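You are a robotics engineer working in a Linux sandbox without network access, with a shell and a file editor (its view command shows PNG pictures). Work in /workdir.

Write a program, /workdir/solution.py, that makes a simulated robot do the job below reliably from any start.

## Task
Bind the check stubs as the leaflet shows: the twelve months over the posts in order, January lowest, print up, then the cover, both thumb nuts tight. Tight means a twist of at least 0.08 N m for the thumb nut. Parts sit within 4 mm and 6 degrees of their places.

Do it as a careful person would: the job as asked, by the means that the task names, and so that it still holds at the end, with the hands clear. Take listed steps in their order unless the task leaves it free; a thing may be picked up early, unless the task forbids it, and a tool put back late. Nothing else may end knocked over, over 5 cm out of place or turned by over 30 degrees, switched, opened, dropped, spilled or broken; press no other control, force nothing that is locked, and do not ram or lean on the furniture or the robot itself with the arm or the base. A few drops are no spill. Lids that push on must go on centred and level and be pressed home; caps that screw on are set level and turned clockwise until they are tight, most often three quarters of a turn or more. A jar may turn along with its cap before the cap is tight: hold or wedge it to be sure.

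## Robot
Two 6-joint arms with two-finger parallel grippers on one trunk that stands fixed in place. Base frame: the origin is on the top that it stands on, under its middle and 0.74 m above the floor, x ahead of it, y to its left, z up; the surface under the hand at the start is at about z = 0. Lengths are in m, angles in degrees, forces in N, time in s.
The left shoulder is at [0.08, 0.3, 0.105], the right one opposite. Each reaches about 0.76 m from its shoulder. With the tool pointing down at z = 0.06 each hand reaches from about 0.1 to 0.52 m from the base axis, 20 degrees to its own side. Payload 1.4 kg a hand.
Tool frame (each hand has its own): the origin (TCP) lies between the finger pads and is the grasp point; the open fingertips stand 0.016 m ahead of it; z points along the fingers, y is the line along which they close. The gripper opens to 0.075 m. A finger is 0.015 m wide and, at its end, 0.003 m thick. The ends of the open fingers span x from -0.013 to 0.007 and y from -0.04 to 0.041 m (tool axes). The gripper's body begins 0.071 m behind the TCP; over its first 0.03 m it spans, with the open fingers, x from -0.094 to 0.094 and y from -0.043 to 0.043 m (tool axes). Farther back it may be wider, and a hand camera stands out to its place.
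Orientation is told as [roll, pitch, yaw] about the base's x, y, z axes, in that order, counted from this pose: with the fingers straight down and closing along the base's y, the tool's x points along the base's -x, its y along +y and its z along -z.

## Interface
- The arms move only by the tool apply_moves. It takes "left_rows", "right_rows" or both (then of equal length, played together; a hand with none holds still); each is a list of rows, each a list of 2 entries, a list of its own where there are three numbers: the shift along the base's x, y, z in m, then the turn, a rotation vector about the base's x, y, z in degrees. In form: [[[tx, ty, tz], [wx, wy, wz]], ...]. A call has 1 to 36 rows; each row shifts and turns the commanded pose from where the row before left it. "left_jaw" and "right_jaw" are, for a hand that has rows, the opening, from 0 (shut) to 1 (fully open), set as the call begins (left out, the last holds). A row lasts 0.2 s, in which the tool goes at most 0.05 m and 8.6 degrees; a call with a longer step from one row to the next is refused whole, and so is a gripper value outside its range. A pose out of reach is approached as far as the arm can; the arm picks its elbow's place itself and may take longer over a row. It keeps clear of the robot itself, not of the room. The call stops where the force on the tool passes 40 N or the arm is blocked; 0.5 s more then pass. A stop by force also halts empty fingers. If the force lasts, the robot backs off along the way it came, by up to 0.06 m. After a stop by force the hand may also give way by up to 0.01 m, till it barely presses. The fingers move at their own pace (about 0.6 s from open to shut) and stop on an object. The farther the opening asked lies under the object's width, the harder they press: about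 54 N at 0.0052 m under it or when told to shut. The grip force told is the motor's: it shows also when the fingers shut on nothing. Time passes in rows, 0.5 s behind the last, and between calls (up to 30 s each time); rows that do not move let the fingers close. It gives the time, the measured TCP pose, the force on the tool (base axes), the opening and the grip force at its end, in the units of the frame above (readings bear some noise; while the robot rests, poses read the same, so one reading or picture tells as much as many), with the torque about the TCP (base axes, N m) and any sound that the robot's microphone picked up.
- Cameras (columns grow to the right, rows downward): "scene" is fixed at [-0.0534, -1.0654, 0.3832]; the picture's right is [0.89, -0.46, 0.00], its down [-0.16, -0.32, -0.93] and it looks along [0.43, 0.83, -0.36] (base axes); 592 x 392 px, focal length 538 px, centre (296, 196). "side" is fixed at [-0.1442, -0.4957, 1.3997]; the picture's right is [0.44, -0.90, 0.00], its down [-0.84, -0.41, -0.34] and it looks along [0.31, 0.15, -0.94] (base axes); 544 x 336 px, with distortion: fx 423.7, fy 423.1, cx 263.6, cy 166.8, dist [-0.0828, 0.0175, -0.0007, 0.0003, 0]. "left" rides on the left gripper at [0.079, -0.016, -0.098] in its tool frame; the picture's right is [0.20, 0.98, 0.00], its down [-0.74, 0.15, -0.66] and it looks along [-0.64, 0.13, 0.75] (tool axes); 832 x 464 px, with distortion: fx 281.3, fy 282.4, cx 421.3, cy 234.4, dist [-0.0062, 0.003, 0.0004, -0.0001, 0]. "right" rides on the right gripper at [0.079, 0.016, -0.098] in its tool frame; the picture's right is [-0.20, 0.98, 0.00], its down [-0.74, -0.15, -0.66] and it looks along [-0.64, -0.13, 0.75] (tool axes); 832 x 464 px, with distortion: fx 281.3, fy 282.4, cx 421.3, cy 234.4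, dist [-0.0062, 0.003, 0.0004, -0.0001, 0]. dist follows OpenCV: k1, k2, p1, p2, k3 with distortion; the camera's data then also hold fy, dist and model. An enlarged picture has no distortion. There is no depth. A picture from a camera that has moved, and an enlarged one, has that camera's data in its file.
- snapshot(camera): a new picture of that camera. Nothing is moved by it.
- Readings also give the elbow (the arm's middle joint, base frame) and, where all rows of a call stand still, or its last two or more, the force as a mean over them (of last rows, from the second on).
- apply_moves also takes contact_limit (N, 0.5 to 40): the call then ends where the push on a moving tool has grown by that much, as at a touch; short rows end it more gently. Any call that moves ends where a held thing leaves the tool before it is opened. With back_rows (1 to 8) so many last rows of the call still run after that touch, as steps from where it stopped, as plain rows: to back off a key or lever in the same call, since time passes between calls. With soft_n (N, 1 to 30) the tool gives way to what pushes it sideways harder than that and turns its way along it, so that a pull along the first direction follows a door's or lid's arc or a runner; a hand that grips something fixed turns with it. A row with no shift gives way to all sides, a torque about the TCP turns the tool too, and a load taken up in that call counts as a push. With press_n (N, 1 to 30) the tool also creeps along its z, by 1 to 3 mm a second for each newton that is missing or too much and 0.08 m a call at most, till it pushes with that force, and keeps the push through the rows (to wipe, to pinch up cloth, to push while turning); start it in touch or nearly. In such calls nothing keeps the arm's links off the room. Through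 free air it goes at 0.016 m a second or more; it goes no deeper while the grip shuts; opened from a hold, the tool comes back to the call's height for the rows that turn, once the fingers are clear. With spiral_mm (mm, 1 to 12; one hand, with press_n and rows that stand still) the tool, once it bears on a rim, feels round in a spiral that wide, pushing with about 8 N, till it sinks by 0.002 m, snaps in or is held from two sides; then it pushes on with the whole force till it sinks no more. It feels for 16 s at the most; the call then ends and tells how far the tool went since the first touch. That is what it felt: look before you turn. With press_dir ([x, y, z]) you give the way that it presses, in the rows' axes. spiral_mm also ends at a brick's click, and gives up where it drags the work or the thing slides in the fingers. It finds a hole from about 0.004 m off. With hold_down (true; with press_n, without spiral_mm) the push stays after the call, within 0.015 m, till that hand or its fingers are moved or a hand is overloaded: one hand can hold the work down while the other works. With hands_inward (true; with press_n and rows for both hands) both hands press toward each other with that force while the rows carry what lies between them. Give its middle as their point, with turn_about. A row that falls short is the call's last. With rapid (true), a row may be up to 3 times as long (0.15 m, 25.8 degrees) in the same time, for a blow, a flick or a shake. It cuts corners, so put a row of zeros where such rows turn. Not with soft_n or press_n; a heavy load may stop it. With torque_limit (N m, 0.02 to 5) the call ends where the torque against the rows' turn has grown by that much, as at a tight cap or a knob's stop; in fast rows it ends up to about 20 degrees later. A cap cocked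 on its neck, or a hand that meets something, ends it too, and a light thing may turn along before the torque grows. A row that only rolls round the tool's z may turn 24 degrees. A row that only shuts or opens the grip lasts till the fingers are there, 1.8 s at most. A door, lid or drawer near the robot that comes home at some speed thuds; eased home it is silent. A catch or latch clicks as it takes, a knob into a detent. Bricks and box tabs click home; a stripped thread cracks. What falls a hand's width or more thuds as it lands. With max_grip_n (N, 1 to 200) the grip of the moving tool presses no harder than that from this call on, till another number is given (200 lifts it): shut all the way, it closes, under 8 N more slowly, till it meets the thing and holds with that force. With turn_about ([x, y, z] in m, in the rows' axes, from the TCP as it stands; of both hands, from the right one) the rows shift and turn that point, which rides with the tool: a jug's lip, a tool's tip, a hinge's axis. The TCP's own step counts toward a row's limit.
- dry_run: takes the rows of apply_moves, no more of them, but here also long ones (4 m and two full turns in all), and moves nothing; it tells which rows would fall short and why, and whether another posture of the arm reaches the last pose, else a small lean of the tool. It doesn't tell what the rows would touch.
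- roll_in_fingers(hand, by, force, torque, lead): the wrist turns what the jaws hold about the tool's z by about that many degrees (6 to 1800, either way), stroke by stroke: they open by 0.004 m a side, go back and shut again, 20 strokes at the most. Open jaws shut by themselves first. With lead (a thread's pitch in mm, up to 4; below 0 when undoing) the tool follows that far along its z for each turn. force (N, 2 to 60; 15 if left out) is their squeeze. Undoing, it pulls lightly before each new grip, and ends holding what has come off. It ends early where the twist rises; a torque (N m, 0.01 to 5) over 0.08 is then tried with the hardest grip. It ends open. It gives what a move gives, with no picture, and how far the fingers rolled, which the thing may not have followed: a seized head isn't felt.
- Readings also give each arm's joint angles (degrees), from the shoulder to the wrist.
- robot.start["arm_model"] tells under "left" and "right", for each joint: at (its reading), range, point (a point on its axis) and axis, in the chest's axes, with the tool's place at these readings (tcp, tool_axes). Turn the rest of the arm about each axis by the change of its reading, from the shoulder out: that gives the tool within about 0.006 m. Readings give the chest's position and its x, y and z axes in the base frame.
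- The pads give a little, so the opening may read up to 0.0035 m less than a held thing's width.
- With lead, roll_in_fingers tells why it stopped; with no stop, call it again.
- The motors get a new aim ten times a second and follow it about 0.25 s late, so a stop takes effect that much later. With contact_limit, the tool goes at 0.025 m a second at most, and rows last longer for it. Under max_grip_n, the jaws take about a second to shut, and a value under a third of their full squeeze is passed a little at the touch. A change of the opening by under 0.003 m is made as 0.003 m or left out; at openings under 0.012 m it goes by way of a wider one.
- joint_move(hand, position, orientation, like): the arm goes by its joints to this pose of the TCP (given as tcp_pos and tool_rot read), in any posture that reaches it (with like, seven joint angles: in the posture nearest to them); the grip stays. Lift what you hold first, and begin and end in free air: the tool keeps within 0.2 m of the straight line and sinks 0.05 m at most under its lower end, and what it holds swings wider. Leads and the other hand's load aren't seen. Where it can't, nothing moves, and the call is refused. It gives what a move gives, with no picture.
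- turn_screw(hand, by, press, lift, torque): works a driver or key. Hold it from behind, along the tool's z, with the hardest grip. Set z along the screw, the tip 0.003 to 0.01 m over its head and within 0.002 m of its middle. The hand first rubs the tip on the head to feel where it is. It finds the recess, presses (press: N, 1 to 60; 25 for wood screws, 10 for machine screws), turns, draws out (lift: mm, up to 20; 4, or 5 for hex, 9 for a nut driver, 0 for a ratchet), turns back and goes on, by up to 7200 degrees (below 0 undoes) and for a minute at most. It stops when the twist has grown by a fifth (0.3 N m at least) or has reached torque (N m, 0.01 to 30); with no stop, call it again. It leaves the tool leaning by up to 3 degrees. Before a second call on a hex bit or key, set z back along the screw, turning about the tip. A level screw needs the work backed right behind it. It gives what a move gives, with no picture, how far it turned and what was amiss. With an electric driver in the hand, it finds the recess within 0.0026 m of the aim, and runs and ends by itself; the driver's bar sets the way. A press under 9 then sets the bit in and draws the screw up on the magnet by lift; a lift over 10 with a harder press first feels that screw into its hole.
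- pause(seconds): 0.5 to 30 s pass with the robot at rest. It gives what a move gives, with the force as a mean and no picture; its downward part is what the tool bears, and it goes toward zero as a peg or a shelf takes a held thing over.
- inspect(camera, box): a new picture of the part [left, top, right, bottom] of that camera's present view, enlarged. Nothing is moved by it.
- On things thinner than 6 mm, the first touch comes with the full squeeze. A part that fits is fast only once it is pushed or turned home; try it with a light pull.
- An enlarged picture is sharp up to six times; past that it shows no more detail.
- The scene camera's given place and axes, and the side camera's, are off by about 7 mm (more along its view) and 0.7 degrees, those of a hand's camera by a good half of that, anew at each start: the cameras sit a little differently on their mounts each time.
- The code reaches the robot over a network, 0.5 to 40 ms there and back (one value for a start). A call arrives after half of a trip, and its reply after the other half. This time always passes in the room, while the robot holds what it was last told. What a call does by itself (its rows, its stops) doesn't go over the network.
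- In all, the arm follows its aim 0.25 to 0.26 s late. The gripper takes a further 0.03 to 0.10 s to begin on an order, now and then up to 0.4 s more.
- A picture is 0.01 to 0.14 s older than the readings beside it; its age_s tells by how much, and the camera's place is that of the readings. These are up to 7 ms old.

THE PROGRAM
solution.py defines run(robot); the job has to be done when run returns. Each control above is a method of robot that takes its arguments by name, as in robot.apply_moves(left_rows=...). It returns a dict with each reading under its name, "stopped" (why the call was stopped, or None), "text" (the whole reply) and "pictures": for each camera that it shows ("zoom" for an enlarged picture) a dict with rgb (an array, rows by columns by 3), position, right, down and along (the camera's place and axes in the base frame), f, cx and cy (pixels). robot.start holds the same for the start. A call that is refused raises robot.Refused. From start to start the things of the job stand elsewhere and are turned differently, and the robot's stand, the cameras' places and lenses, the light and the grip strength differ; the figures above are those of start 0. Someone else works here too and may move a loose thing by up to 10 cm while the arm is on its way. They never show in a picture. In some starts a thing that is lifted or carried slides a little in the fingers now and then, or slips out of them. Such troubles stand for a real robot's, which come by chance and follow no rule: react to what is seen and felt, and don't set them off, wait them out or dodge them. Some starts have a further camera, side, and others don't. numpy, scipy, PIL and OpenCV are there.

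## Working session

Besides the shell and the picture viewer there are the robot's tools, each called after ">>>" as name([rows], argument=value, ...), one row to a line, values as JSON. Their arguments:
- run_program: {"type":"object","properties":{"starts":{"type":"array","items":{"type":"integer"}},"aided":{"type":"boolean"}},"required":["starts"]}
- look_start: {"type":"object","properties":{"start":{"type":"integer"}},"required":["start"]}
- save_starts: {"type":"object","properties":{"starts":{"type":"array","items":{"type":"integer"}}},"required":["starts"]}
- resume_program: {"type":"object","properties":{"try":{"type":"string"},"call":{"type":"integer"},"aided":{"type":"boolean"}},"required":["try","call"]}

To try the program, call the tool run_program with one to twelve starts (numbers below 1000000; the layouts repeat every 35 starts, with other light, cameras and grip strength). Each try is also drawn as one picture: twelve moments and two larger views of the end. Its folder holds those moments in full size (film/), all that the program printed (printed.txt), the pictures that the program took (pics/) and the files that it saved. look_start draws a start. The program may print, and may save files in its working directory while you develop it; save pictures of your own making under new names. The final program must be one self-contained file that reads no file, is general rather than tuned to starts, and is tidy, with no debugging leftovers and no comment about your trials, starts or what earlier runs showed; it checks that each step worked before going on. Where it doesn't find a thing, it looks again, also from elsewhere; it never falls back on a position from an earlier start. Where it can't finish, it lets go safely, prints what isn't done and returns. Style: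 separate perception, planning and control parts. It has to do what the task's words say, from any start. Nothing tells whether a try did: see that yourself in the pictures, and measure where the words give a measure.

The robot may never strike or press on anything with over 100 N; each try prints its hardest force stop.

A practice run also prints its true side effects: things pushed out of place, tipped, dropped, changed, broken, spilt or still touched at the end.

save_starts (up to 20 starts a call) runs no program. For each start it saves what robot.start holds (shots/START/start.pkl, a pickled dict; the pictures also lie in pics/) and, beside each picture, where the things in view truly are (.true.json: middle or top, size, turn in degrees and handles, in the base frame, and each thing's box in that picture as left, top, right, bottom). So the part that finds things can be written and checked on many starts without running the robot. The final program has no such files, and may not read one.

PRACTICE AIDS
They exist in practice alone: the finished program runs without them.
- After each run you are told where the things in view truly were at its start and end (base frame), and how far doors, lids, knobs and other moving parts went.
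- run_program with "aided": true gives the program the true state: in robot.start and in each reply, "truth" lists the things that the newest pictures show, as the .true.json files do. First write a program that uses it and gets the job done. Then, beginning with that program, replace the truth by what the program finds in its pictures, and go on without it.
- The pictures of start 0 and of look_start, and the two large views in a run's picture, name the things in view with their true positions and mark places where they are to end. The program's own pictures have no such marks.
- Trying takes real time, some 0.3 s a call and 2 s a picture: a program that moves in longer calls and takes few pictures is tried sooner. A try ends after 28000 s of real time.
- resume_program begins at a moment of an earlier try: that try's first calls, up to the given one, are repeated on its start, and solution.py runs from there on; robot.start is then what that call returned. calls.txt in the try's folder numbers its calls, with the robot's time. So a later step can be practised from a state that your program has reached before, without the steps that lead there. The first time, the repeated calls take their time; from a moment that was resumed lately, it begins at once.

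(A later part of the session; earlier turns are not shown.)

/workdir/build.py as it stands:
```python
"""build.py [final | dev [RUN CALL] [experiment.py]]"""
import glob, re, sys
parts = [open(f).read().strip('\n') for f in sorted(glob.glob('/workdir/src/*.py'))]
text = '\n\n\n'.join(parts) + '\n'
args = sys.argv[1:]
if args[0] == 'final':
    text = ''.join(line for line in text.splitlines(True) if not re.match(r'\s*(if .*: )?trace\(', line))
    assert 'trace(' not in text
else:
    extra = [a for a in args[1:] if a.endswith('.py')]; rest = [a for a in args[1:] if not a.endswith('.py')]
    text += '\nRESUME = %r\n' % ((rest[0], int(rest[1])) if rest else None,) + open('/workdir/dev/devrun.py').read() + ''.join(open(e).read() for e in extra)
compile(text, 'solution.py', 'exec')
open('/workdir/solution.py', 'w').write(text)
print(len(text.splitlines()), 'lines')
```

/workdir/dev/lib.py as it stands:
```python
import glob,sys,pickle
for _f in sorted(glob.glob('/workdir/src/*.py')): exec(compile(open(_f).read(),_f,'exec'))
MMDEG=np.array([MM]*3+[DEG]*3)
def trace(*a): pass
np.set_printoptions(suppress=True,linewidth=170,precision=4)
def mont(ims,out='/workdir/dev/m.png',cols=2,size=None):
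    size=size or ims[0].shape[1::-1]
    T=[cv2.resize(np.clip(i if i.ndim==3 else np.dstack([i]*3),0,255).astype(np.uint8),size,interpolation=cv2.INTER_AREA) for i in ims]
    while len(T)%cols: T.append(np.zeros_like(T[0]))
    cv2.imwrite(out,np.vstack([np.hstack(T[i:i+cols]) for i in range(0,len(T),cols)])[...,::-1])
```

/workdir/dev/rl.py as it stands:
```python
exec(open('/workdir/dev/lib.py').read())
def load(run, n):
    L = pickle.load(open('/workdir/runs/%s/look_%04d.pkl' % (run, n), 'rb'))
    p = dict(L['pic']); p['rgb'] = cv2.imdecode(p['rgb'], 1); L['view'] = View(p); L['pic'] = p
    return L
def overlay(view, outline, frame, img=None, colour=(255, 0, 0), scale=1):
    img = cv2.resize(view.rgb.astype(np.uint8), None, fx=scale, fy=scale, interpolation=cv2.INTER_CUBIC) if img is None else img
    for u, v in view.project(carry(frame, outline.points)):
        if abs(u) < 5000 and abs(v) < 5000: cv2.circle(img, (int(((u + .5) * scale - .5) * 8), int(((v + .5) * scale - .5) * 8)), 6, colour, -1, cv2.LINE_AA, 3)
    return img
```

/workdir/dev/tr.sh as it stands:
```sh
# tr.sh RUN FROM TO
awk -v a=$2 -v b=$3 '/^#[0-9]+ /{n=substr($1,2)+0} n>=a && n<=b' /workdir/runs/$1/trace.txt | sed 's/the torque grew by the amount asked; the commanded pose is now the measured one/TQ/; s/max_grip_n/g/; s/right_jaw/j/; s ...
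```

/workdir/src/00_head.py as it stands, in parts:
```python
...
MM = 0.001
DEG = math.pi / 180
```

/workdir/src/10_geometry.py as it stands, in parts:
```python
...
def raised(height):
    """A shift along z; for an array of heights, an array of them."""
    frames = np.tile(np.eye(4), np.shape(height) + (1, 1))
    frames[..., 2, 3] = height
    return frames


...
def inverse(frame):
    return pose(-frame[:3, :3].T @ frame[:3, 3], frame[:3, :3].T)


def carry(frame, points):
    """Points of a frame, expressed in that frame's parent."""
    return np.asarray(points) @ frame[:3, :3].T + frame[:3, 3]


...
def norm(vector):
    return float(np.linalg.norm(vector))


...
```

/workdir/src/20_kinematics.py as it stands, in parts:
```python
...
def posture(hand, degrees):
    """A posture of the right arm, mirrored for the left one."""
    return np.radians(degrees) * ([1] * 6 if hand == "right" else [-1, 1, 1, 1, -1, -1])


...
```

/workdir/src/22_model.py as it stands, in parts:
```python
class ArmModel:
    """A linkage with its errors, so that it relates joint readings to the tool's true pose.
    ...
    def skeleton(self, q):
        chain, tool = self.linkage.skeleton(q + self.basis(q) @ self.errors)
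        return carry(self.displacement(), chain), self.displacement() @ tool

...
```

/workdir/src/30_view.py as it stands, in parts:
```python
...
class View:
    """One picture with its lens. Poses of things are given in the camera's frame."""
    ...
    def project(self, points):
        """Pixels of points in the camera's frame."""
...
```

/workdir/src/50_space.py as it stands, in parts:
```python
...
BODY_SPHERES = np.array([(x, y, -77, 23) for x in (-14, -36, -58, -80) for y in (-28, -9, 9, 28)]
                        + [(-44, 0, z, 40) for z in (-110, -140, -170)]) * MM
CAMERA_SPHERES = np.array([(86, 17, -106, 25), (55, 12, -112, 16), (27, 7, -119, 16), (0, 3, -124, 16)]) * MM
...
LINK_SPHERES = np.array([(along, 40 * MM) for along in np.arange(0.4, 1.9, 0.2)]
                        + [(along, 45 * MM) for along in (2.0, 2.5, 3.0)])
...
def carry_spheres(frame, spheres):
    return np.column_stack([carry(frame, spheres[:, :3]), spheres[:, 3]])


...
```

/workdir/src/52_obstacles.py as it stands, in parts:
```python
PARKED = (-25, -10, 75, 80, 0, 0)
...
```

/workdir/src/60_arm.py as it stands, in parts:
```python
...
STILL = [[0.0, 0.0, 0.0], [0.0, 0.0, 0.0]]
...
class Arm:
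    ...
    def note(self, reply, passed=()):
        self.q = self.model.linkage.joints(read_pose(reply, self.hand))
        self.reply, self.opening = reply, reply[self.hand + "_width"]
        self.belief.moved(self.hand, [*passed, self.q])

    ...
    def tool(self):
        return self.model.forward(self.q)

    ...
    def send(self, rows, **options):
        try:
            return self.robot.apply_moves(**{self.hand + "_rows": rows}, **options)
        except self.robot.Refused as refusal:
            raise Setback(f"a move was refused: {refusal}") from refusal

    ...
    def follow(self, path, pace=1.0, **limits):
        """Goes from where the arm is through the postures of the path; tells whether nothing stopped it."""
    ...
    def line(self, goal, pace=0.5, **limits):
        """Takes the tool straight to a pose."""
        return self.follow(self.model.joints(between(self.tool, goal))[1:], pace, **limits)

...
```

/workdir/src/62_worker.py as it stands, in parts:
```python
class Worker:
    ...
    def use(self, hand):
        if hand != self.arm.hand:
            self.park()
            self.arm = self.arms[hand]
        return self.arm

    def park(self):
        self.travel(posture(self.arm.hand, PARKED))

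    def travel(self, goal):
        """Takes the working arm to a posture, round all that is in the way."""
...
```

```bash
cd /workdir; bash dev/tr.sh 024_start207 503 549 330 | grep -v "^follow" | sed 's/hand out of reach, approached as far as the arm can//'
```

```text
#503 r apply 1 {'g': 200, 'j': 0.8933333333333334} d [0. 0. 0.] t 625 [ 322.6 -143.9 164.2] F [0.5, -0.1, -0.4] T [0.0, -0.01, -0.01] w 67.0 0.2 
#504 r apply 1 d [-0.9 -0.3 4.3] t 625 [ 321.7 -144.3 167. ] F [-3.1, -0.2, -2.0] T [0.0, -0.02, -0.04] w 67.0 0.1 
#505 snapshot right
#506 r apply 3 d [ 0.5 -1. 18.4] t 627 [ 321.6 -145.2 185.6] F [-1.6, -0.6, -0.5] T [-0.03, -0.04, 0.0] w 67.0 0.1 
on posts 0 0.947 269 [ 0.8 1. -0.79 -0.04 0.06 -0.34] COVER
CHECKPOINT call 506 stack 13 real 925 s
MOVE FIRST NUT 3.75 right [ 0.26 0. -0.97] [-3.11 0. 7.97] 0.0322 False 
#507 r apply 1 {'g': 200, 'j': 0.42933333333333334} d [0. 0. 0.] t 628 [ 321.7 -145.3 185.6] F [-1.2, -1.2, -0.6] T [-0.01, -0.02, -0.02] w 32.1 0.1 
#508 r apply 14 d [-187.4 -84.6 -118.2] t 631 [ 135.7 -227.9 70. ] F [0.9, -0.3, 0.6] T [-0.03, 0.04, 0.01] w 32.1 0 
#509 snapshot right
saw FIL
#510 inspect right [338, 104, 490, 188]
#511 r apply 4 {'contact_limit': 14.0} d [ -1.7 -0.7 -30.5] t 632 [ 135.3 -227.7 68.3] F [1.8, -0.2, 0.7] T [0.04, 0.02, 0.06] w 32.1 0 ["right : row 1 (row 1: the arm would meet the robot's body; short by 0.004 m and 0.0 degrees)"]
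#512 r apply 1 d [ 0. -0. 1.7] t 633 [ 134.2 -228.5 68.8] F [0.9, 0.6, -0.3] T [0.02, 0.02, 0.03] w 32.1 0.1 
SETBACK the hand was stopped on its way down
CHECKPOINT call 512 stack 13 real 932 s
MOVE FIRST NUT 4.48 right [ 0. 0. -1.] [0. 0. 7.1] 0.0322 [ 0.42 -0.14 0.02] 
#513 r apply 1 {'g': 200, 'j': 0.42933333333333334} d [0. 0. 0.] t 635 [ 134.2 -228.5 68.8] F [1.0, -0.1, -0.7] T [0.02, 0.01, -0.02] w 32.1 0 
#514 r apply 6 d [ 3. -2.6 -4. ] t 636 [ 140.5 -231.6 66.6] F [0.0, 1.6, 1.3] T [-0.02, 0.01, -0.01] w 32.1 0.1 
#515 snapshot right
saw FIL
#516 inspect right [347, 121, 493, 203]
#517 r apply 4 {'contact_limit': 14.0} d [ -3.7 1.2 -29.8] t 638 [ 136.9 -231.3 45.6] F [0.6, 0.4, 0.3] T [-0.03, -0.02, 0.01] w 32.1 0 ["right : row 3 (row 3: the arm would meet the robot's body; short by 0.004 m and 0.0 degrees)"]
#518 r apply 3 d [ 0.2 -0.3 20.9] t 639 [ 137.2 -231.5 65. ] F [-2.0, -0.4, -1.5] T [-0.01, -0.04, 0.04] w 32.1 0 
SETBACK the hand was stopped on its way down
CHECKPOINT call 518 stack 13 real 939 s
MOVE FIRST NUT 5.05 right [-0.15 0.09 -0.98] [ 1.8 -1.04 6.66] 0.0322 [ 0.42 -0.18 0.02] 
#519 r apply 1 {'g': 200, 'j': 0.42933333333333334} d [0. 0. 0.] t 641 [ 137.5 -231.6 65. ] F [-0.4, -0.3, -1.1] T [-0.03, 0.0, -0.03] w 32.1 0.1 
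#520 r apply 5 d [ 0.2 -1.6 -1.8] t 643 [ 136.5 -232.4 64.3] F [-1.7, -0.2, -0.1] T [-0.03, 0.0, 0.06] w 32.1 0 
#521 snapshot right
saw FIL
#522 inspect right [355, 143, 495, 221]
#523 r apply 4 {'contact_limit': 14.0} d [ 0.3 -0.4 -28.7] t 644 [ 137.4 -232.8 56. ] F [-0.4, 0.9, 0.1] T [-0.01, 0.02, 0.0] w 32.1 0.1 ["right : row 2 (row 2: the arm would meet the robot's body; short by 0.006 m and 0.0 degrees)"]
#524 r apply 2 d [ 0.1 -0.1 8.2] t 645 [ 136.8 -233.2 62.2] F [-0.4, 0.1, 0.3] T [-0.02, -0.01, -0.02] w 32.1 0 
SETBACK the hand was stopped on its way down
CHECKPOINT call 524 stack 13 real 946 s
MOVE FIRST NUT 5.46 right [-0.34 0. -0.94] [4.1 0. 6.81] 0.0322 [ 0.42 -0.14 0.02] 
#525 r apply 1 {'g': 200, 'j': 0.42933333333333334} d [0. 0. 0.] t 647 [ 136.9 -233.2 62.2] F [0.0, 0.9, 0.4] T [0.02, 0.03, -0.04] w 32.1 0 
#526 r apply 7 d [1.8 1.7 1. ] t 649 [ 138.5 -231. 64.3] F [-1.4, -1.2, 0.2] T [0.04, 0.0, -0.04] w 32.1 0.2 
#527 snapshot right
saw
#528 inspect right [356, 153, 495, 230]
#529 r apply 4 {'contact_limit': 14.0} d [ -0.3 -0.3 -29.1] t 651 [ 147.8 -227.1 46.3] F [-2.4, -0.7, 6.6] T [-0.02, 0.08, -0.02] w 32.1 0.1 
#530 inspect right [335, 136, 491, 223]
#531 r apply 3 d [-11. -4.4 -13. ] t 652 [ 167.6 -221.3 31.7] F [-5.2, -3.1, 11.0] T [0.08, -0.2, -0.02] w 32.1 0 
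#532 r apply 5 d [-30.6 -10.4 1.6] t 653 [ 167.3 -220.2 31.5] F [-4.5, -5.8, 15.6] T [0.13, -0.39, 0.02] w 32.1 0.1 ["right : row 4 (row 4: the arm would meet the robot's body; short by 0.008 m and 2.0 degrees)"]
#533 r apply 5 {'contact_limit': 14.0} d [-30.7 -11.2 -14.2] t 654 [ 169. -219.3 30.9] F [-5.2, -6.1, 15.1] T [0.1, -0.41, -0.01] w 32.1 0.2 ["right : row 2 (row 2: the arm would meet the robot's body; short by 0.008 m and 2.0 degrees)"]
#534 r apply 4 d [ 0.4 -0.3 33.5] t 655 [ 169.1 -219.3 30.9] F [-5.0, -5.4, 16.2] T [0.14, -0.4, -0.01] w 32.1 0.1 ["right : row 1 (row 1: the arm would meet the robot's body; short by 0.005 m and 0.0 degrees)"]
SETBACK the hand was stopped on its way down
CHECKPOINT call 534 stack 13 real 981 s
MOVE FIRST NUT 6.18 right [ 0.26 0. -0.97] [-3.11 0. 7.97] 0.0322 False 
#535 r apply 1 {'g': 200, 'j': 0.42933333333333334} d [0. 0. 0.] t 657 [ 169. -219.2 30.8] F [-5.1, -4.6, 14.8] T [0.18, -0.38, 0.0] w 32.1 0 
#536 r apply 6 d [-37.3 -10.2 35.7] t 658 [ 168.9 -219.2 30.8] F [-5.3, -4.5, 15.0] T [0.19, -0.43, -0.02] w 32.1 0.1 ["right : row 1 (row 1: the arm would meet the robot's body; short by 0.006 m and 2.0 degrees)"]
SETBACK the arm was stopped on its way
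CHECKPOINT call 536 stack 13 real 991 s
MOVE FIRST NUT 6.3 right [-0.3 0.17 -0.94] [ 3.55 -2.05 6.81] 0.0322 [ 0.33 -0.03 0.02] 
#537 r apply 1 {'g': 200, 'j': 0.42933333333333334} d [0. 0. 0.] t 659 [ 168.8 -219.2 30.7] F [-3.7, -4.6, 15.8] T [0.15, -0.42, 0.03] w 32.1 0 
#538 r apply 7 d [-32.6 -15.5 31.3] t 660 [ 168.8 -219.1 30.7] F [-5.4, -4.0, 15.7] T [0.16, -0.4, 0.0] w 32.1 0.3 ["right : row 2 (row 2: the arm would meet the robot's body; short by 0.007 m and 4.0 degrees)"]
SETBACK the arm was stopped on its way
CHECKPOINT call 538 stack 13 real 1003 s
MOVE FIRST NUT 6.5 right [ 0. 0. -1.] [0. 0. 7.1] 0.0322 [ 0.38 -0.05 0.02] 
#539 r apply 1 {'g': 200, 'j': 0.42933333333333334} d [0. 0. 0.] t 662 [ 168.6 -219.1 30.6] F [-4.6, -5.1, 16.1] T [0.13, -0.38, -0.02] w 32.1 0 
#540 r apply 22 d [-34.4 -7.7 34.3] t 663 [ 168.6 -219.1 30.6] F [-4.9, -4.2, 14.9] T [0.14, -0.39, -0.01] w 32.1 0.2 ["right : row 1 (row 1: the arm would meet the robot's body; short by 0.006 m and 2.0 degrees)"]
SETBACK the arm was stopped on its way
CHECKPOINT call 540 stack 13 real 1015 s
MOVE FIRST NUT 7.15 right [-0.33 0.09 -0.94] [ 3.96 -1.06 6.81] 0.0322 [ 0.42 -0.14 0.02] 
#541 r apply 1 {'g': 200, 'j': 0.42933333333333334} d [0. 0. 0.] t 664 [ 168.5 -219. 30.5] F [-4.7, -5.4, 15.6] T [0.17, -0.37, 0.01] w 32.1 0.1 
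#542 r apply 5 d [-31.6 -14.3 31.7] t 665 [ 168.5 -218.9 30.7] F [-4.6, -4.5, 14.4] T [0.14, -0.4, 0.05] w 32.1 0.1 ["right : row 1 (row 1: the arm would meet the robot's body; short by 0.005 m and 2.0 degrees)"]
SETBACK the arm was stopped on its way
CHECKPOINT call 542 stack 13 real 1024 s
MOVE FIRST NUT 7.58 right [-0.24 0.24 -0.94] [ 2.9 -2.9 6.81] 0.0322 [ 0.38 -0.05 0.02] 
#543 r apply 1 {'g': 200, 'j': 0.42933333333333334} d [0. 0. 0.] t 667 [ 168.4 -218.9 30.6] F [-4.6, -3.8, 15.4] T [0.12, -0.4, -0.01] w 32.1 0.1 
#544 r apply 9 d [-33.1 -17. 31.3] t 667 [ 168.3 -218.9 30.6] F [-4.6, -3.9, 14.4] T [0.14, -0.38, -0.03] w 32.1 0.1 ["right : row 2 (row 2: the arm would meet the robot's body; short by 0.006 m and 5.0 degrees)"]
SETBACK the arm was stopped on its way
CHECKPOINT call 544 stack 13 real 1034 s
MOVE FIRST NUT 7.7 right [ 0.17 0. -0.98] [-2.08 0. 7.81] 0.0322 False 
#545 r apply 1 {'g': 200, 'j': 0.42933333333333334} d [0. 0. 0.] t 669 [ 168.2 -218.9 30.5] F [-5.7, -4.6, 15.7] T [0.13, -0.36, 0.01] w 32.1 0 
#546 r apply 6 d [-35.4 -11. 35.3] t 670 [ 168.1 -218.9 30.5] F [-4.5, -5.4, 14.8] T [0.14, -0.43, 0.02] w 32.1 0.2 ["right : row 1 (row 1: the arm would meet the robot's body; short by 0.005 m and 2.0 degrees)"]
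SETBACK the arm was stopped on its way
#547 r apply 21 d [ 139. -196.3 270.4] t 671 [ 168. -218.9 30.5] F [-3.8, -3.5, 14.9] T [0.14, -0.44, -0.02] w 32.1 0.2 ["right : row 1 (row 1: the arm would meet the robot's body; short by 0.006 m and 2.0 degrees)"]
#548 r apply 21 d [ 139.1 -196.3 270.4] t 671 [ 168. -219. 30.3] F [-5.0, -3.9, 14.8] T [0.17, -0.41, -0.03] w 32.1 0.1 ["right : row 1 (row 1: the arm would meet the robot's body; short by 0.005 m and 2.0 degrees)"]
#549 r apply 21 d [ 139.1 -196.2 270.6] t 672 [ 167.9 -219. 30.2] F [-3.9, -3.8, 16.0] T [0.13, -0.41, 0.01] w 32.1 0.1 ["right : row 1 (row 1: the arm would meet the robot's body; short by 0.005 m and 2.0 degrees)"]
```

View /workdir/runs/024_start207/film.png

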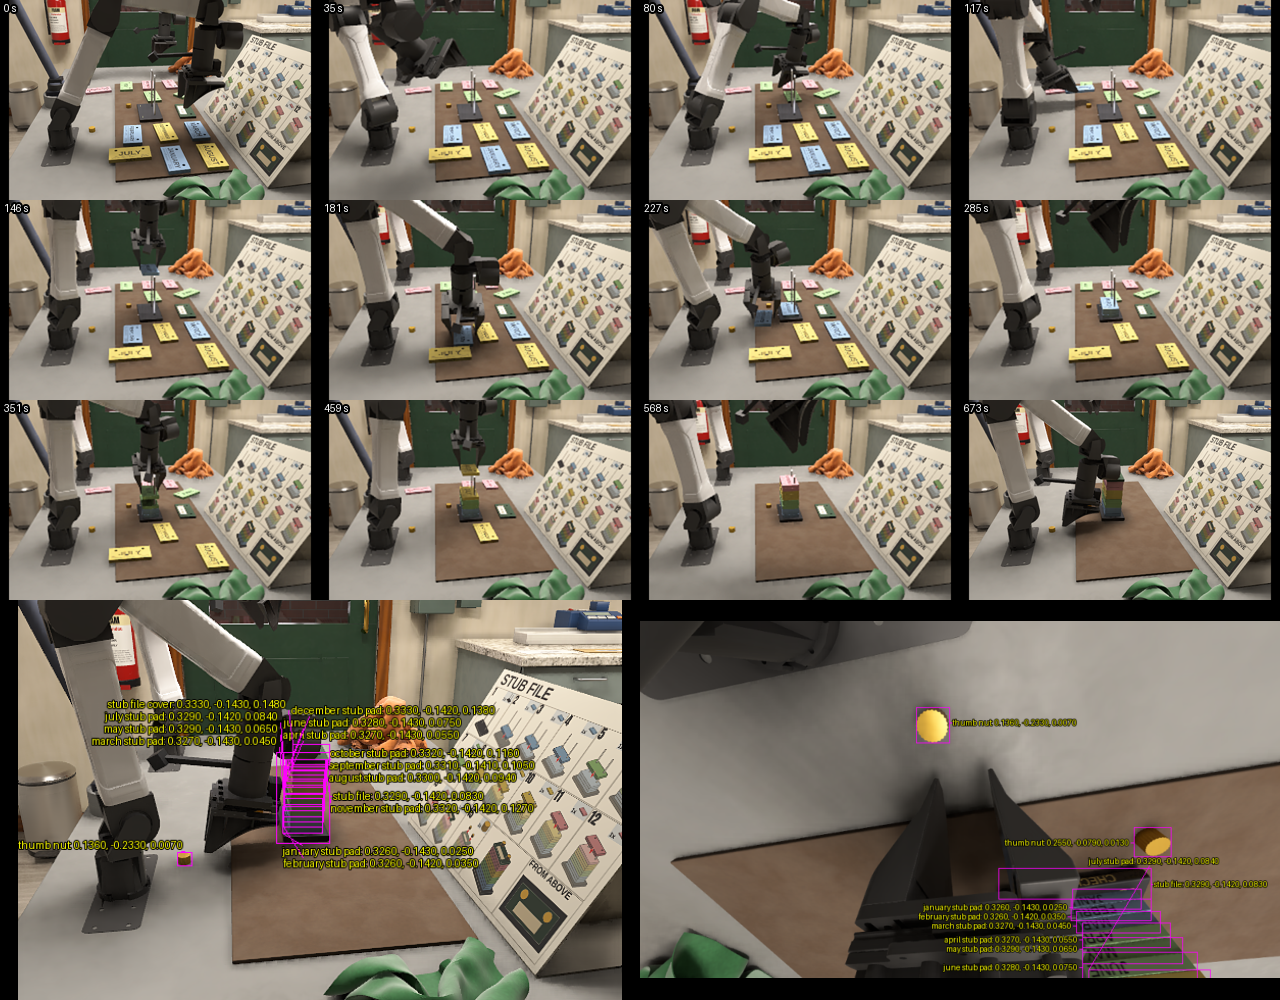

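```bash
cd /workdir && ls runs/024_start207/film | head -20; cat src/20_kinematics.py | sed -n 1,60p; tail -3 runs/024_start207/calls.txt | cut -c1-300
```

```text
00_0s.png
01_35s.png
02_80s.png
03_117s.png
04_146s.png
05_181s.png
06_227s.png
07_285s.png
08_351s.png
09_459s.png
10_568s.png
11_673s.png
# ---------------------------------------------------------------- the arms' kinematics

HANDS = ("left", "right")
TOOL_DOWN = np.diag([-1.0, 1.0, -1.0])
JOINTS = [0, 1, 3, 4, 5, 6]


def turns(axis, angle):
    """Rotation matrices about the x, y or z axis (0, 1, 2) for an array of angles."""
    angle = np.asarray(angle, float)
    matrix = np.zeros(angle.shape + (3, 3))
    first, second = (axis + 1) % 3, (axis + 2) % 3
    matrix[..., axis, axis] = 1
    matrix[..., first, first] = matrix[..., second, second] = np.cos(angle)
    matrix[..., second, first] = np.sin(angle)
    matrix[..., first, second] = -np.sin(angle)
    return matrix


def posture(hand, degrees):
    """A posture of the right arm, mirrored for the left one."""
    return np.radians(degrees) * ([1] * 6 if hand == "right" else [-1, 1, 1, 1, -1, -1])


def read_pose(reply, hand):
    turn = Rotation.from_euler("xyz", reply[hand + "_tool_rot"], degrees=True).as_matrix()
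    return pose(reply[hand + "_tcp_pos"], turn @ TOOL_DOWN)


class Linkage:
    """Closed-form kinematics of an arm: a turret, three pitch joints, a side joint and a roll joint.

    Both arms use the same signs; the side joint counts from its middle. All works on arrays of poses.
    """

    def __init__(self, start, hand):
        model = start["arm_model"][hand]
        at = np.radians(model["at"])[JOINTS]
        points = np.array(model["point"])[JOINTS] + start["chest position"]
        axes, tool = np.array(model["axis"])[JOINTS], np.array(model["tool_axes"]).T
        self.limits = np.radians(model["range"])[JOINTS]
        self.limits[0] = np.sort(self.limits[0] * np.sign(axes[0, 2]))
        self.limits[4] -= math.pi / 2
        self.foot = np.r_[points[0, :2], 0.0]
        self.shoulder = np.array([norm(points[1, :2] - points[0, :2]), 0.0, points[1, 2]])
        wrist = points[4] + axes[4] * (axes[4] @ (points[5] - points[4]))
        forearm = points[3] - points[2]
        self.lengths = np.array([norm(points[2] - points[1]), norm(forearm), norm(wrist - points[3])])
        self.crank = math.atan2(norm(forearm[:2]), forearm[2]) - at[1] - at[2]
        self.hand = tool.T @ (np.add(model["tcp"], start["chest position"]) - wrist)

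    def skeleton(self, q):
        """Shoulder, elbow, forearm's end and wrist, and the tool's pose."""
        q = np.asarray(q, float)
        turret = turns(2, q[..., 0])
        slopes = np.cumsum(q[..., 1:4], -1) + [0.0, self.crank, 0.0]
        links = np.stack([np.sin(slopes), 0 * slopes, np.cos(slopes)], -1) * self.lengths[:, None]
        chain = self.shoulder + np.concatenate([0 * links[..., :1, :], np.cumsum(links, -2)], -2)
        chain = self.foot + chain @ np.swapaxes(turret, -1, -2)
        tool = np.zeros(q.shape[:-1] + (4, 4))
547 671.0 s apply_moves
548 671.8 s apply_moves
549 672.7 s apply_moves
```

```bash
cd /workdir && cat > dev/x10.py <<'E'

def EXPERIMENT(job):
    w = job.worker; arm = w.arm; R = w.robot.r; out = []
    def shots():
        for cam in ('scene', 'side'):
            try: out.append((R.snapshot(camera=cam)['pictures'][cam], arm.q, arm.model.errors.copy(), arm.opening))
            except R.Refused: pass
    shots()
    for k in range(3):
        r = arm.send([STILL] * 10, soft_n=2); arm.note(r); print(r['text'][:700] if k == 0 else '')
    print(arm.line(raised(0.03) @ arm.tool))
    shots()
    try: w.park()
    except Setback as e: print(e)
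    for q in ((0, 30, 75, 75, 0, 0), (-60, 30, 75, 60, 0, 90), (40, 30, 75, 20, 30, -90)):
        try: w.travel(posture('right', q)); shots()
        except Setback as e: print(e)
    pickle.dump(out, open('shots.pkl', 'wb'))
E
python3 build.py dev 024_start207 534 dev/x10.py
```

```text
2903 lines
```

>>> resume_program(try="024_start207", call=534, aided=true)

```text
start 207: the program ran to its end; ended at 662 s after 12 calls; force stops 0; side effects: sf cover is still touched; sf march does not stay where it was left; sf april does not stay where it was left; sf january does not stay where it was left; sf june does not stay where it was left; sf july does not stay where it was left; picture: runs/025_start207/film.png
truly, at the start (base frame, m): stub file middle [0.32, -0.145, 0.081], turned -90.0 degrees; january stub pad middle [0.35, -0.428, 0.011], turned -88.0 degrees; february stub pad middle [0.255, -0.292, 0.011], turned -93.0 degrees; march stub pad middle [0.445, -0.292, 0.011], turned -90.0 degrees; april stub pad middle [0.35, 0.002, 0.011], turned -86.0 degrees; may stub pad middle [0.255, 0.138, 0.011], turned -92.0 degrees; june stub pad middle [0.493, 0.018, 0.011], turned 35.0 degrees; july stub pad middle [0.242, -0.391, 0.011], turned 0.0 degrees; august stub pad middle [0.445, -0.428, 0.011], turned -90.0 degrees; september stub pad middle [0.35, -0.292, 0.011], turned -86.0 degrees; october stub pad middle [0.136, 0.117, 0.005], turned -170.0 degrees; november stub pad middle [0.445, 0.138, 0.011], turned -88.0 degrees; december stub pad middle [0.35, 0.138, 0.011], turned -93.0 degrees; stub file cover middle [0.445, -0.145, 0.01], turned -92.0 degrees; thumb nut middle [0.136, -0.233, 0.007], turned 92.0 degrees; thumb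 nut middle [0.254, -0.08, 0.013], turned -68.0 degrees
truly, at the end (base frame, m): stub file middle [0.329, -0.143, 0.083], turned -89.0 degrees; january stub pad middle [0.324, -0.144, 0.026], turned -90.0 degrees; february stub pad middle [0.325, -0.143, 0.036], turned -89.0 degrees; march stub pad middle [0.326, -0.144, 0.046], turned -90.0 degrees; april stub pad middle [0.326, -0.144, 0.056], turned -90.0 degrees; may stub pad middle [0.328, -0.144, 0.065], turned -89.0 degrees; june stub pad middle [0.328, -0.144, 0.075], turned -90.0 degrees; july stub pad middle [0.329, -0.143, 0.085], turned -89.0 degrees; august stub pad middle [0.331, -0.143, 0.095], turned -90.0 degrees; september stub pad middle [0.331, -0.142, 0.106], turned -90.0 degrees; october stub pad middle [0.333, -0.143, 0.116], turned -90.0 degrees; november stub pad middle [0.334, -0.143, 0.127], turned -90.0 degrees; december stub pad middle [0.335, -0.143, 0.138], turned -90.0 degrees; stub file cover middle [0.335, -0.143, 0.148], turned -88.0 degrees; thumb nut middle [0.136, -0.233, 0.007], turned 92.0 degrees; thumb nut middle [0.255, -0.079, 0.013], turned -68.0 degrees
clock: 656.5
left_tcp_pos: [0.31, 0.4137, 0.3003]
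left_tool_rot: [-0.4, -34.9, 25.0]
left_wrist_force: [-1.2, 0.6, 0.1]
left_torque: [0.02, 0.02, 0.0]
left_width: 0.0651
left_grasp_force: 0.0
left_joint angles: [-24.6, -9.6, 0.0, 74.8, 79.9, 89.9, 0.3]
left_elbow: [0.0379, 0.29, 0.3648]
right_tcp_pos: [0.1692, -0.2193, 0.031]
right_tool_rot: [4.0, 12.0, 4.1]
right_wrist_force: [-4.6, -5.1, 14.9]
right_torque: [0.16, -0.39, -0.02]
right_width: 0.0321
right_grasp_force: 0.0
right_joint angles: [21.7, -7.0, 0.0, 136.7, 60.6, 82.6, 17.4]
right_elbow: [0.0491, -0.3039, 0.3669]
right hand out of reach, approached as far as the arm can: row 1 (row 1: the arm would meet the robot's body; short by 0.


False
the arm was stopped on its way
the arm was stopped on its way
the arm was stopped on its way
the arm was stopped on its way
calls 542 real 719 s stack 13
```

```bash
cd /workdir && bash dev/tr.sh 025_start207 0 560 400 | cut -c1-380 | head -8; cat > dev/x10.py <<'E'

def EXPERIMENT(job):
    w = job.worker; arm = w.arm; R = w.robot.r; out = []
    def shots():
        for cam in ('scene', 'side'):
            try: out.append((R.snapshot(camera=cam)['pictures'][cam], arm.q, arm.model.errors.copy(), arm.opening))
            except R.Refused: pass
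    shots()
    def short(t): return ' '.join(l for l in t.split('\n') if ':' not in l[:22] or 'row' in l)[-170:]
    for d in ((0,0,0),(10,0,0),(-10,0,0),(0,10,0),(0,-10,0),(0,0,10),(0,0,-10),(30,0,0),(20,0,20),(0,0,40)):
        print(d, short(R.dry_run(right_rows=[[[v * MM for v in d], [0, 0, 0]]])['text']))
    for s in ((0,5,0),(0,-5,0)):
        print(s, short(R.dry_run(right_rows=[[[0,0,0], list(s)]])['text']))
    pickle.dump(out, open('shots.pkl', 'wb'))
E
python3 build.py dev 024_start207 534 dev/x10.py
```

```text
#535 r apply 10 {'soft_n': 2} d [0. 0. 0.] t 656 [ 169.2 -219.3 31. ] F [-4.6, -5.1, 14.9] T [0.16, -0.39, -0.02] w 32.1 0 ["right hand out of reach, approached as far as the arm can: row 1 (row 1: the arm would meet the robot's body; short by 0.0 m and 0.0 degrees)"]
#536 r apply 10 {'soft_n': 2} d [0. 0. 0.] t 657 [ 169.1 -219.3 31. ] F [-4.2, -5.7, 14.1] T [0.14, -0.44, 0.02] w 32.1 0 ["right hand out of reach, approached as far as the arm can: row 1 (row 1: the arm would meet the robot's body; short by 0.0 m and 0.0 degrees)"]
#537 r apply 10 {'soft_n': 2} d [0. 0. 0.] t 657 [ 168.7 -219.4 31.3] F [-4.0, -5.3, 13.8] T [0.15, -0.45, -0.01] w 32.1 0.1 ["right hand out of reach, approached as far as the arm can: row 1 (row 1: the arm would meet the robot's body; short by 0.0 m and 0.0 degrees)"]
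#538 r apply 4 d [ 0.4 -0.3 30.1] t 658 [ 168.7 -219.4 31.2] F [-4.6, -4.1, 13.4] T [0.15, -0.46, -0.01] w 32.1 0 ["right hand out of reach, approached as far as the arm can: row 1 (row 1: the arm would meet the robot's body; short by 0.005 m and 0.0 degrees)"]
#539 r apply 21 d [ 138.4 -195.8 269.7] t 659 [ 168.6 -219.3 31.1] F [-3.6, -4.3, 13.6] T [0.16, -0.45, -0.02] w 32.1 0 ["right hand out of reach, approached as far as the arm can: row 1 (row 1: the arm would meet the robot's body; short by 0.006 m and 2.0 degrees)"]
#540 r apply 28 d [251.6 -80.7 56.9] t 660 [ 168.5 -219.3 31.1] F [-4.5, -5.2, 13.2] T [0.12, -0.47, -0.02] w 32.1 0.1 ["right hand out of reach, approached as far as the arm can: row 1 (row 1: the arm would meet the robot's body; short by 0.008 m and 2.0 degrees)"]
#541 r apply 32 d [ 162.8 -462.6 65.1] t 661 [ 168.5 -219.2 31.1] F [-4.2, -5.1, 13.9] T [0.18, -0.47, 0.01] w 32.1 0 ["right hand out of reach, approached as far as the arm can: row 1 (row 1: the arm would meet the robot's body; short by 0.005 m and 2.0 degrees)"]
#542 r apply 30 d [402.1 189.3 184.7] t 662 [ 168.4 -219.2 31. ] F [-3.1, -5.5, 13.9] T [0.16, -0.45, 0.0] w 32.1 0.1 ["right hand out of reach, approached as far as the arm can: row 1 (row 1: the arm would meet the robot's body; short by 0.012 m and 2.0 degrees)"]
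2899 lines
```

>>> resume_program(try="024_start207", call=534, aided=true)

```text
start 207: the program ran to its end; ended at 656 s after 14 calls; force stops 0; side effects: sf cover is still touched; sf march does not stay where it was left; sf april does not stay where it was left; sf january does not stay where it was left; sf february does not stay where it was left; picture: runs/026_start207/film.png
truly, at the start (base frame, m): stub file middle [0.32, -0.145, 0.081], turned -90.0 degrees; january stub pad middle [0.35, -0.428, 0.011], turned -88.0 degrees; february stub pad middle [0.255, -0.292, 0.011], turned -93.0 degrees; march stub pad middle [0.445, -0.292, 0.011], turned -90.0 degrees; april stub pad middle [0.35, 0.002, 0.011], turned -86.0 degrees; may stub pad middle [0.255, 0.138, 0.011], turned -92.0 degrees; june stub pad middle [0.493, 0.018, 0.011], turned 35.0 degrees; july stub pad middle [0.242, -0.391, 0.011], turned 0.0 degrees; august stub pad middle [0.445, -0.428, 0.011], turned -90.0 degrees; september stub pad middle [0.35, -0.292, 0.011], turned -86.0 degrees; october stub pad middle [0.136, 0.117, 0.005], turned -170.0 degrees; november stub pad middle [0.445, 0.138, 0.011], turned -88.0 degrees; december stub pad middle [0.35, 0.138, 0.011], turned -93.0 degrees; stub file cover middle [0.445, -0.145, 0.01], turned -92.0 degrees; thumb nut middle [0.136, -0.233, 0.007], turned 92.0 degrees; thumb nut middle [0.254, -0.08, 0.013], turned -68.0 degrees
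truly, at the end (base frame, m): stub file middle [0.329, -0.144, 0.084], turned -90.0 degrees; january stub pad middle [0.323, -0.145, 0.026], turned -90.0 degrees; february stub pad middle [0.325, -0.144, 0.036], turned -90.0 degrees; march stub pad middle [0.326, -0.145, 0.046], turned -90.0 degrees; april stub pad middle [0.326, -0.145, 0.056], turned -90.0 degrees; may stub pad middle [0.328, -0.144, 0.066], turned -90.0 degrees; june stub pad middle [0.328, -0.145, 0.076], turned -90.0 degrees; july stub pad middle [0.329, -0.143, 0.086], turned -90.0 degrees; august stub pad middle [0.331, -0.144, 0.095], turned -90.0 degrees; september stub pad middle [0.332, -0.143, 0.106], turned -90.0 degrees; october stub pad middle [0.334, -0.144, 0.116], turned -90.0 degrees; november stub pad middle [0.334, -0.143, 0.127], turned -91.0 degrees; december stub pad middle [0.336, -0.144, 0.138], turned -90.0 degrees; stub file cover middle [0.336, -0.144, 0.148], turned -89.0 degrees; thumb nut middle [0.136, -0.233, 0.007], turned 92.0 degrees; thumb nut middle [0.255, -0.079, 0.013], turned -68.0 degrees
(0, 0, 0) every row is in reach
(10, 0, 0) every row is in reach
(-10, 0, 0) right hand would fall short: row 1 (row 1: the arm would meet the robot's body; short by 0.01 m and 0.0 degrees; no clear posture reaches the last pose from here)
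(0, 10, 0) every row is in reach
(0, -10, 0) right hand would fall short: row 1 (row 1: the arm would meet the robot's body; short by 0.009 m and 0.0 degrees; another posture of the arm reaches the last pose)
(0, 0, 10) right hand would fall short: row 1 (row 1: the arm would meet the robot's body; short by 0.01 m and 0.0 degrees; no clear posture reaches the last pose from here)
(0, 0, -10) every row is in reach
(30, 0, 0) every row is in reach
(20, 0, 20) every row is in reach
(0, 0, 40) right hand would fall short: row 1 (row 1: the arm would meet the robot's body; short by 0.04 m and 0.0 degrees; no clear posture reaches the last pose from here)
(0, 5, 0) every row is in reach
(0, -5, 0) every row is in reach
calls 534 real 5 s stack 13
```

```bash
cd /workdir && cat > dev/t49.py <<'E'
exec(open('/workdir/dev/rl.py').read())
st=pickle.load(open('/workdir/runs/024_start207/start.pkl','rb'))
out=pickle.load(open('/workdir/runs/026_start207/shots.pkl','rb')); ims=[]
for pic,q,err,op in out:
    m=ArmModel(st,'right'); m.errors=err; v=View(pic); chain,tool=m.skeleton(q)
    links=np.maximum(0,1-np.abs(LINK_SPHERES[:,:1]-np.arange(4)))@chain
    S=np.vstack([np.c_[links,LINK_SPHERES[:,1]],carry_spheres(tool,np.vstack([BODY_SPHERES,CAMERA_SPHERES]))])
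    loc=carry(inverse(v.told),S[:,:3]); px=v.project(loc); r=S[:,3]/loc[:,2]*v.focal[0]
    c=v.project(carry(inverse(v.told),chain[3])); k=4; x0,y0=int(c[0])-85,int(c[1])-70
    im=cv2.resize(np.pad(v.rgb.astype(np.uint8),((200,200),(200,200),(0,0)))[y0+200:y0+350,x0+200:x0+350],None,fx=k,fy=k,interpolation=cv2.INTER_CUBIC)
    im=np.clip((im/255.)**.55*255,0,255).astype(np.uint8)
    for p,rr in zip(px,r): cv2.circle(im,(int((p[0]-x0+.5)*k),int((p[1]-y0+.5)*k)),int(rr*k),(255,0,0),1)
    for p in v.project(carry(inverse(v.told),chain)): cv2.circle(im,(int((p[0]-x0+.5)*k),int((p[1]-y0+.5)*k)),4,(0,255,0),-1)
    ims.append(im); print(q/DEG, chain/MM, m.linkage.lengths, m.linkage.hand)
mont(ims)
E
python3 dev/t49.py
```

```text
[ 21.7188  -6.9672 136.6354  60.5883  -7.427   17.3719] [[  81.2486 -295.5159  105.1016]
 [  48.7339 -304.4868  366.9316]
 [ 260.821  -222.2638  257.9165]
 [ 248.2344 -228.3172  185.2306]] [0.264  0.2522 0.074 ] [0.044  0.     0.1663]
[ 21.7188  -6.9672 136.6354  60.5883  -7.427   17.3719] [[  81.2486 -295.5159  105.1016]
 [  48.7339 -304.4868  366.9316]
 [ 260.821  -222.2638  257.9165]
 [ 248.2344 -228.3172  185.2306]] [0.264  0.2522 0.074 ] [0.044  0.     0.1663]
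```

View /workdir/dev/m.png

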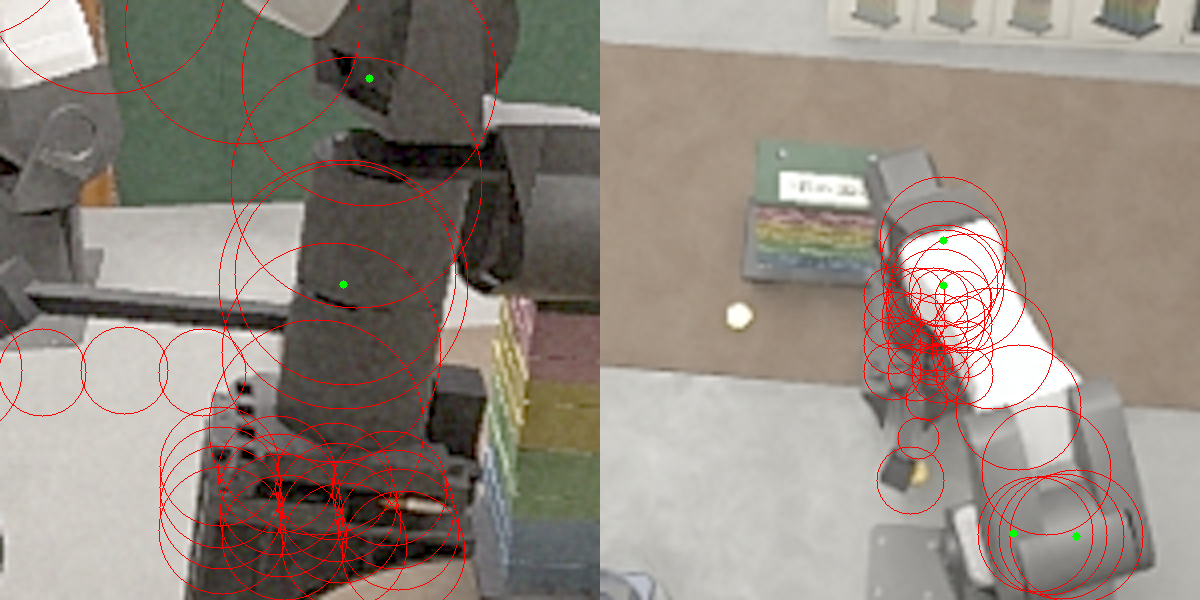

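```bash
cd /workdir && cat > dev/x10.py <<'E'

def EXPERIMENT(job):
    w = job.worker; R = w.robot.r; out = []
    arm = w.use('right')
    for q in ((-25, 30, 75, 75, 0, 0), (-110, 30, 75, 60, 0, 90)):
        arm.follow([posture('right', PARKED), posture('right', (q[0], 0, 75, 75, 0, 0)), posture('right', q)])
        for cam in ('scene', 'side'):
            v = View(R.start['pictures'][cam]) if cam in R.start['pictures'] else None
            v = View(R.snapshot(camera=cam)['pictures'][cam])
            p = carry(inverse(v.told), arm.model.skeleton(arm.q)[0][3]); c = v.project(p); h = 0.21 / p[2] * v.focal[0]
            box = np.clip([c[0] - h, c[1] - h, c[0] + h, c[1] + h], 0, [v.width, v.height] * 2).astype(int).tolist()
            try: out.append((R.inspect(camera=cam, box=box)['pictures']['zoom'], arm.q, arm.model.errors.copy(), arm.opening))
            except R.Refused as e: print(e)
    pickle.dump(out, open('shots.pkl', 'wb'))
E
ls runs/024_start207/state_* | sort -t_ -k3 -n | head -3; python3 build.py dev 024_start207 $(ls runs/024_start207/state_* | sed 's/.*state_//; s/.pkl//' | sort -n | head -1) dev/x10.py; ls runs/024_start207/state_* | sed 's/.*state_//; s/.pkl//' | sort -n | head -1
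```

```text
runs/024_start207/state_29.pkl
runs/024_start207/state_45.pkl
runs/024_start207/state_49.pkl
2899 lines
29
```

>>> resume_program(try="024_start207", call=29, aided=true)

```text
start 207: the program ran to its end; ended at 93 s after 10 calls; force stops 0; side effects: none; picture: runs/027_start207/film.png
truly, at the start (base frame, m): stub file middle [0.32, -0.145, 0.081], turned -90.0 degrees; january stub pad middle [0.35, -0.428, 0.011], turned -88.0 degrees; february stub pad middle [0.255, -0.292, 0.011], turned -93.0 degrees; march stub pad middle [0.445, -0.292, 0.011], turned -90.0 degrees; april stub pad middle [0.35, 0.002, 0.011], turned -86.0 degrees; may stub pad middle [0.255, 0.138, 0.011], turned -92.0 degrees; june stub pad middle [0.493, 0.018, 0.011], turned 35.0 degrees; july stub pad middle [0.242, -0.391, 0.011], turned 0.0 degrees; august stub pad middle [0.445, -0.428, 0.011], turned -90.0 degrees; september stub pad middle [0.35, -0.292, 0.011], turned -86.0 degrees; october stub pad middle [0.136, 0.117, 0.005], turned -170.0 degrees; november stub pad middle [0.445, 0.138, 0.011], turned -88.0 degrees; december stub pad middle [0.35, 0.138, 0.011], turned -93.0 degrees; stub file cover middle [0.445, -0.145, 0.01], turned -92.0 degrees; thumb nut middle [0.136, -0.233, 0.007], turned 92.0 degrees; thumb nut middle [0.254, -0.08, 0.013], turned -68.0 degrees
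truly, at the end (base frame, m): stub file middle [0.327, -0.146, 0.081], turned -96.0 degrees; january stub pad middle [0.35, -0.428, 0.011], turned -88.0 degrees; february stub pad middle [0.255, -0.292, 0.011], turned -93.0 degrees; march stub pad middle [0.445, -0.292, 0.011], turned -90.0 degrees; april stub pad middle [0.35, 0.002, 0.011], turned -86.0 degrees; may stub pad middle [0.255, 0.138, 0.011], turned -92.0 degrees; june stub pad middle [0.493, 0.018, 0.011], turned 34.0 degrees; july stub pad middle [0.242, -0.391, 0.011], turned 0.0 degrees; august stub pad middle [0.445, -0.428, 0.011], turned -90.0 degrees; september stub pad middle [0.35, -0.292, 0.011], turned -86.0 degrees; october stub pad middle [0.136, 0.117, 0.005], turned -170.0 degrees; november stub pad middle [0.445, 0.138, 0.011], turned -88.0 degrees; december stub pad middle [0.35, 0.138, 0.011], turned -93.0 degrees; stub file cover middle [0.445, -0.145, 0.01], turned -92.0 degrees; thumb nut middle [0.136, -0.233, 0.007], turned 92.0 degrees; thumb nut middle [0.254, -0.08, 0.013], turned -68.0 degrees
calls 31 real 65 s stack 0
```

```bash
cd /workdir && cat > dev/t49.py <<'E'
exec(open('/workdir/dev/rl.py').read())
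st=pickle.load(open('/workdir/runs/024_start207/start.pkl','rb'))
out=pickle.load(open(sorted(glob.glob('/workdir/runs/*_start207/shots.pkl'))[-1],'rb')); ims=[]
for pic,q,err,op in out:
    m=ArmModel(st,'right'); m.errors=err; v=View(pic); chain,tool=m.skeleton(q)
    down=(chain[3]-chain[2])/norm(chain[3]-chain[2]); side=np.cross(Z,chain[2]-chain[0]); side/=norm(side); outw=np.cross(side,down)*-1
    if outw@(chain[3]-chain[0])<0: outw=-outw
    links=np.maximum(0,1-np.abs(LINK_SPHERES[:,:1]-np.arange(4)))@chain
    S=np.vstack([np.c_[links,LINK_SPHERES[:,1]],carry_spheres(tool,np.vstack([BODY_SPHERES[[0,3,12,15,16,17,18]],CAMERA_SPHERES]))])
    loc=carry(inverse(v.told),S[:,:3]); px=v.project(loc); r=S[:,3]/loc[:,2]*v.focal[0]
    im=np.clip((v.rgb/255.)**.55*255,0,255).astype(np.uint8); k=600/im.shape[1]; im=cv2.resize(im,(600,600)); ky=600/v.height
    for p,rr in zip(px,r): cv2.circle(im,(int(p[0]*k),int(p[1]*ky)),int(rr*k),(255,0,0),1)
    for p in v.project(carry(inverse(v.told),np.vstack([chain,tool[:3,3]]+[chain[3]+outw*d*MM for d in (-40,-20,20,40,60,80,100)]))): cv2.circle(im,(int(p[0]*k),int(p[1]*ky)),3,(0,255,0),-1)
    ims.append(im); print(q/DEG,v.rgb.shape)
mont(ims)
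E
python3 dev/t49.py
```

```text
[-25.1716  29.8735  75.5166  74.8105   0.0989   0.3284] (392, 592, 3)
[-25.1716  29.8735  75.5166  74.8105   0.0989   0.3284] (333, 544, 3)
[-109.9971   28.8793   76.8329   58.7884   -0.1758   89.7404] (392, 592, 3)
[-109.9971   28.8793   76.8329   58.7884   -0.1758   89.7404] (333, 544, 3)
```

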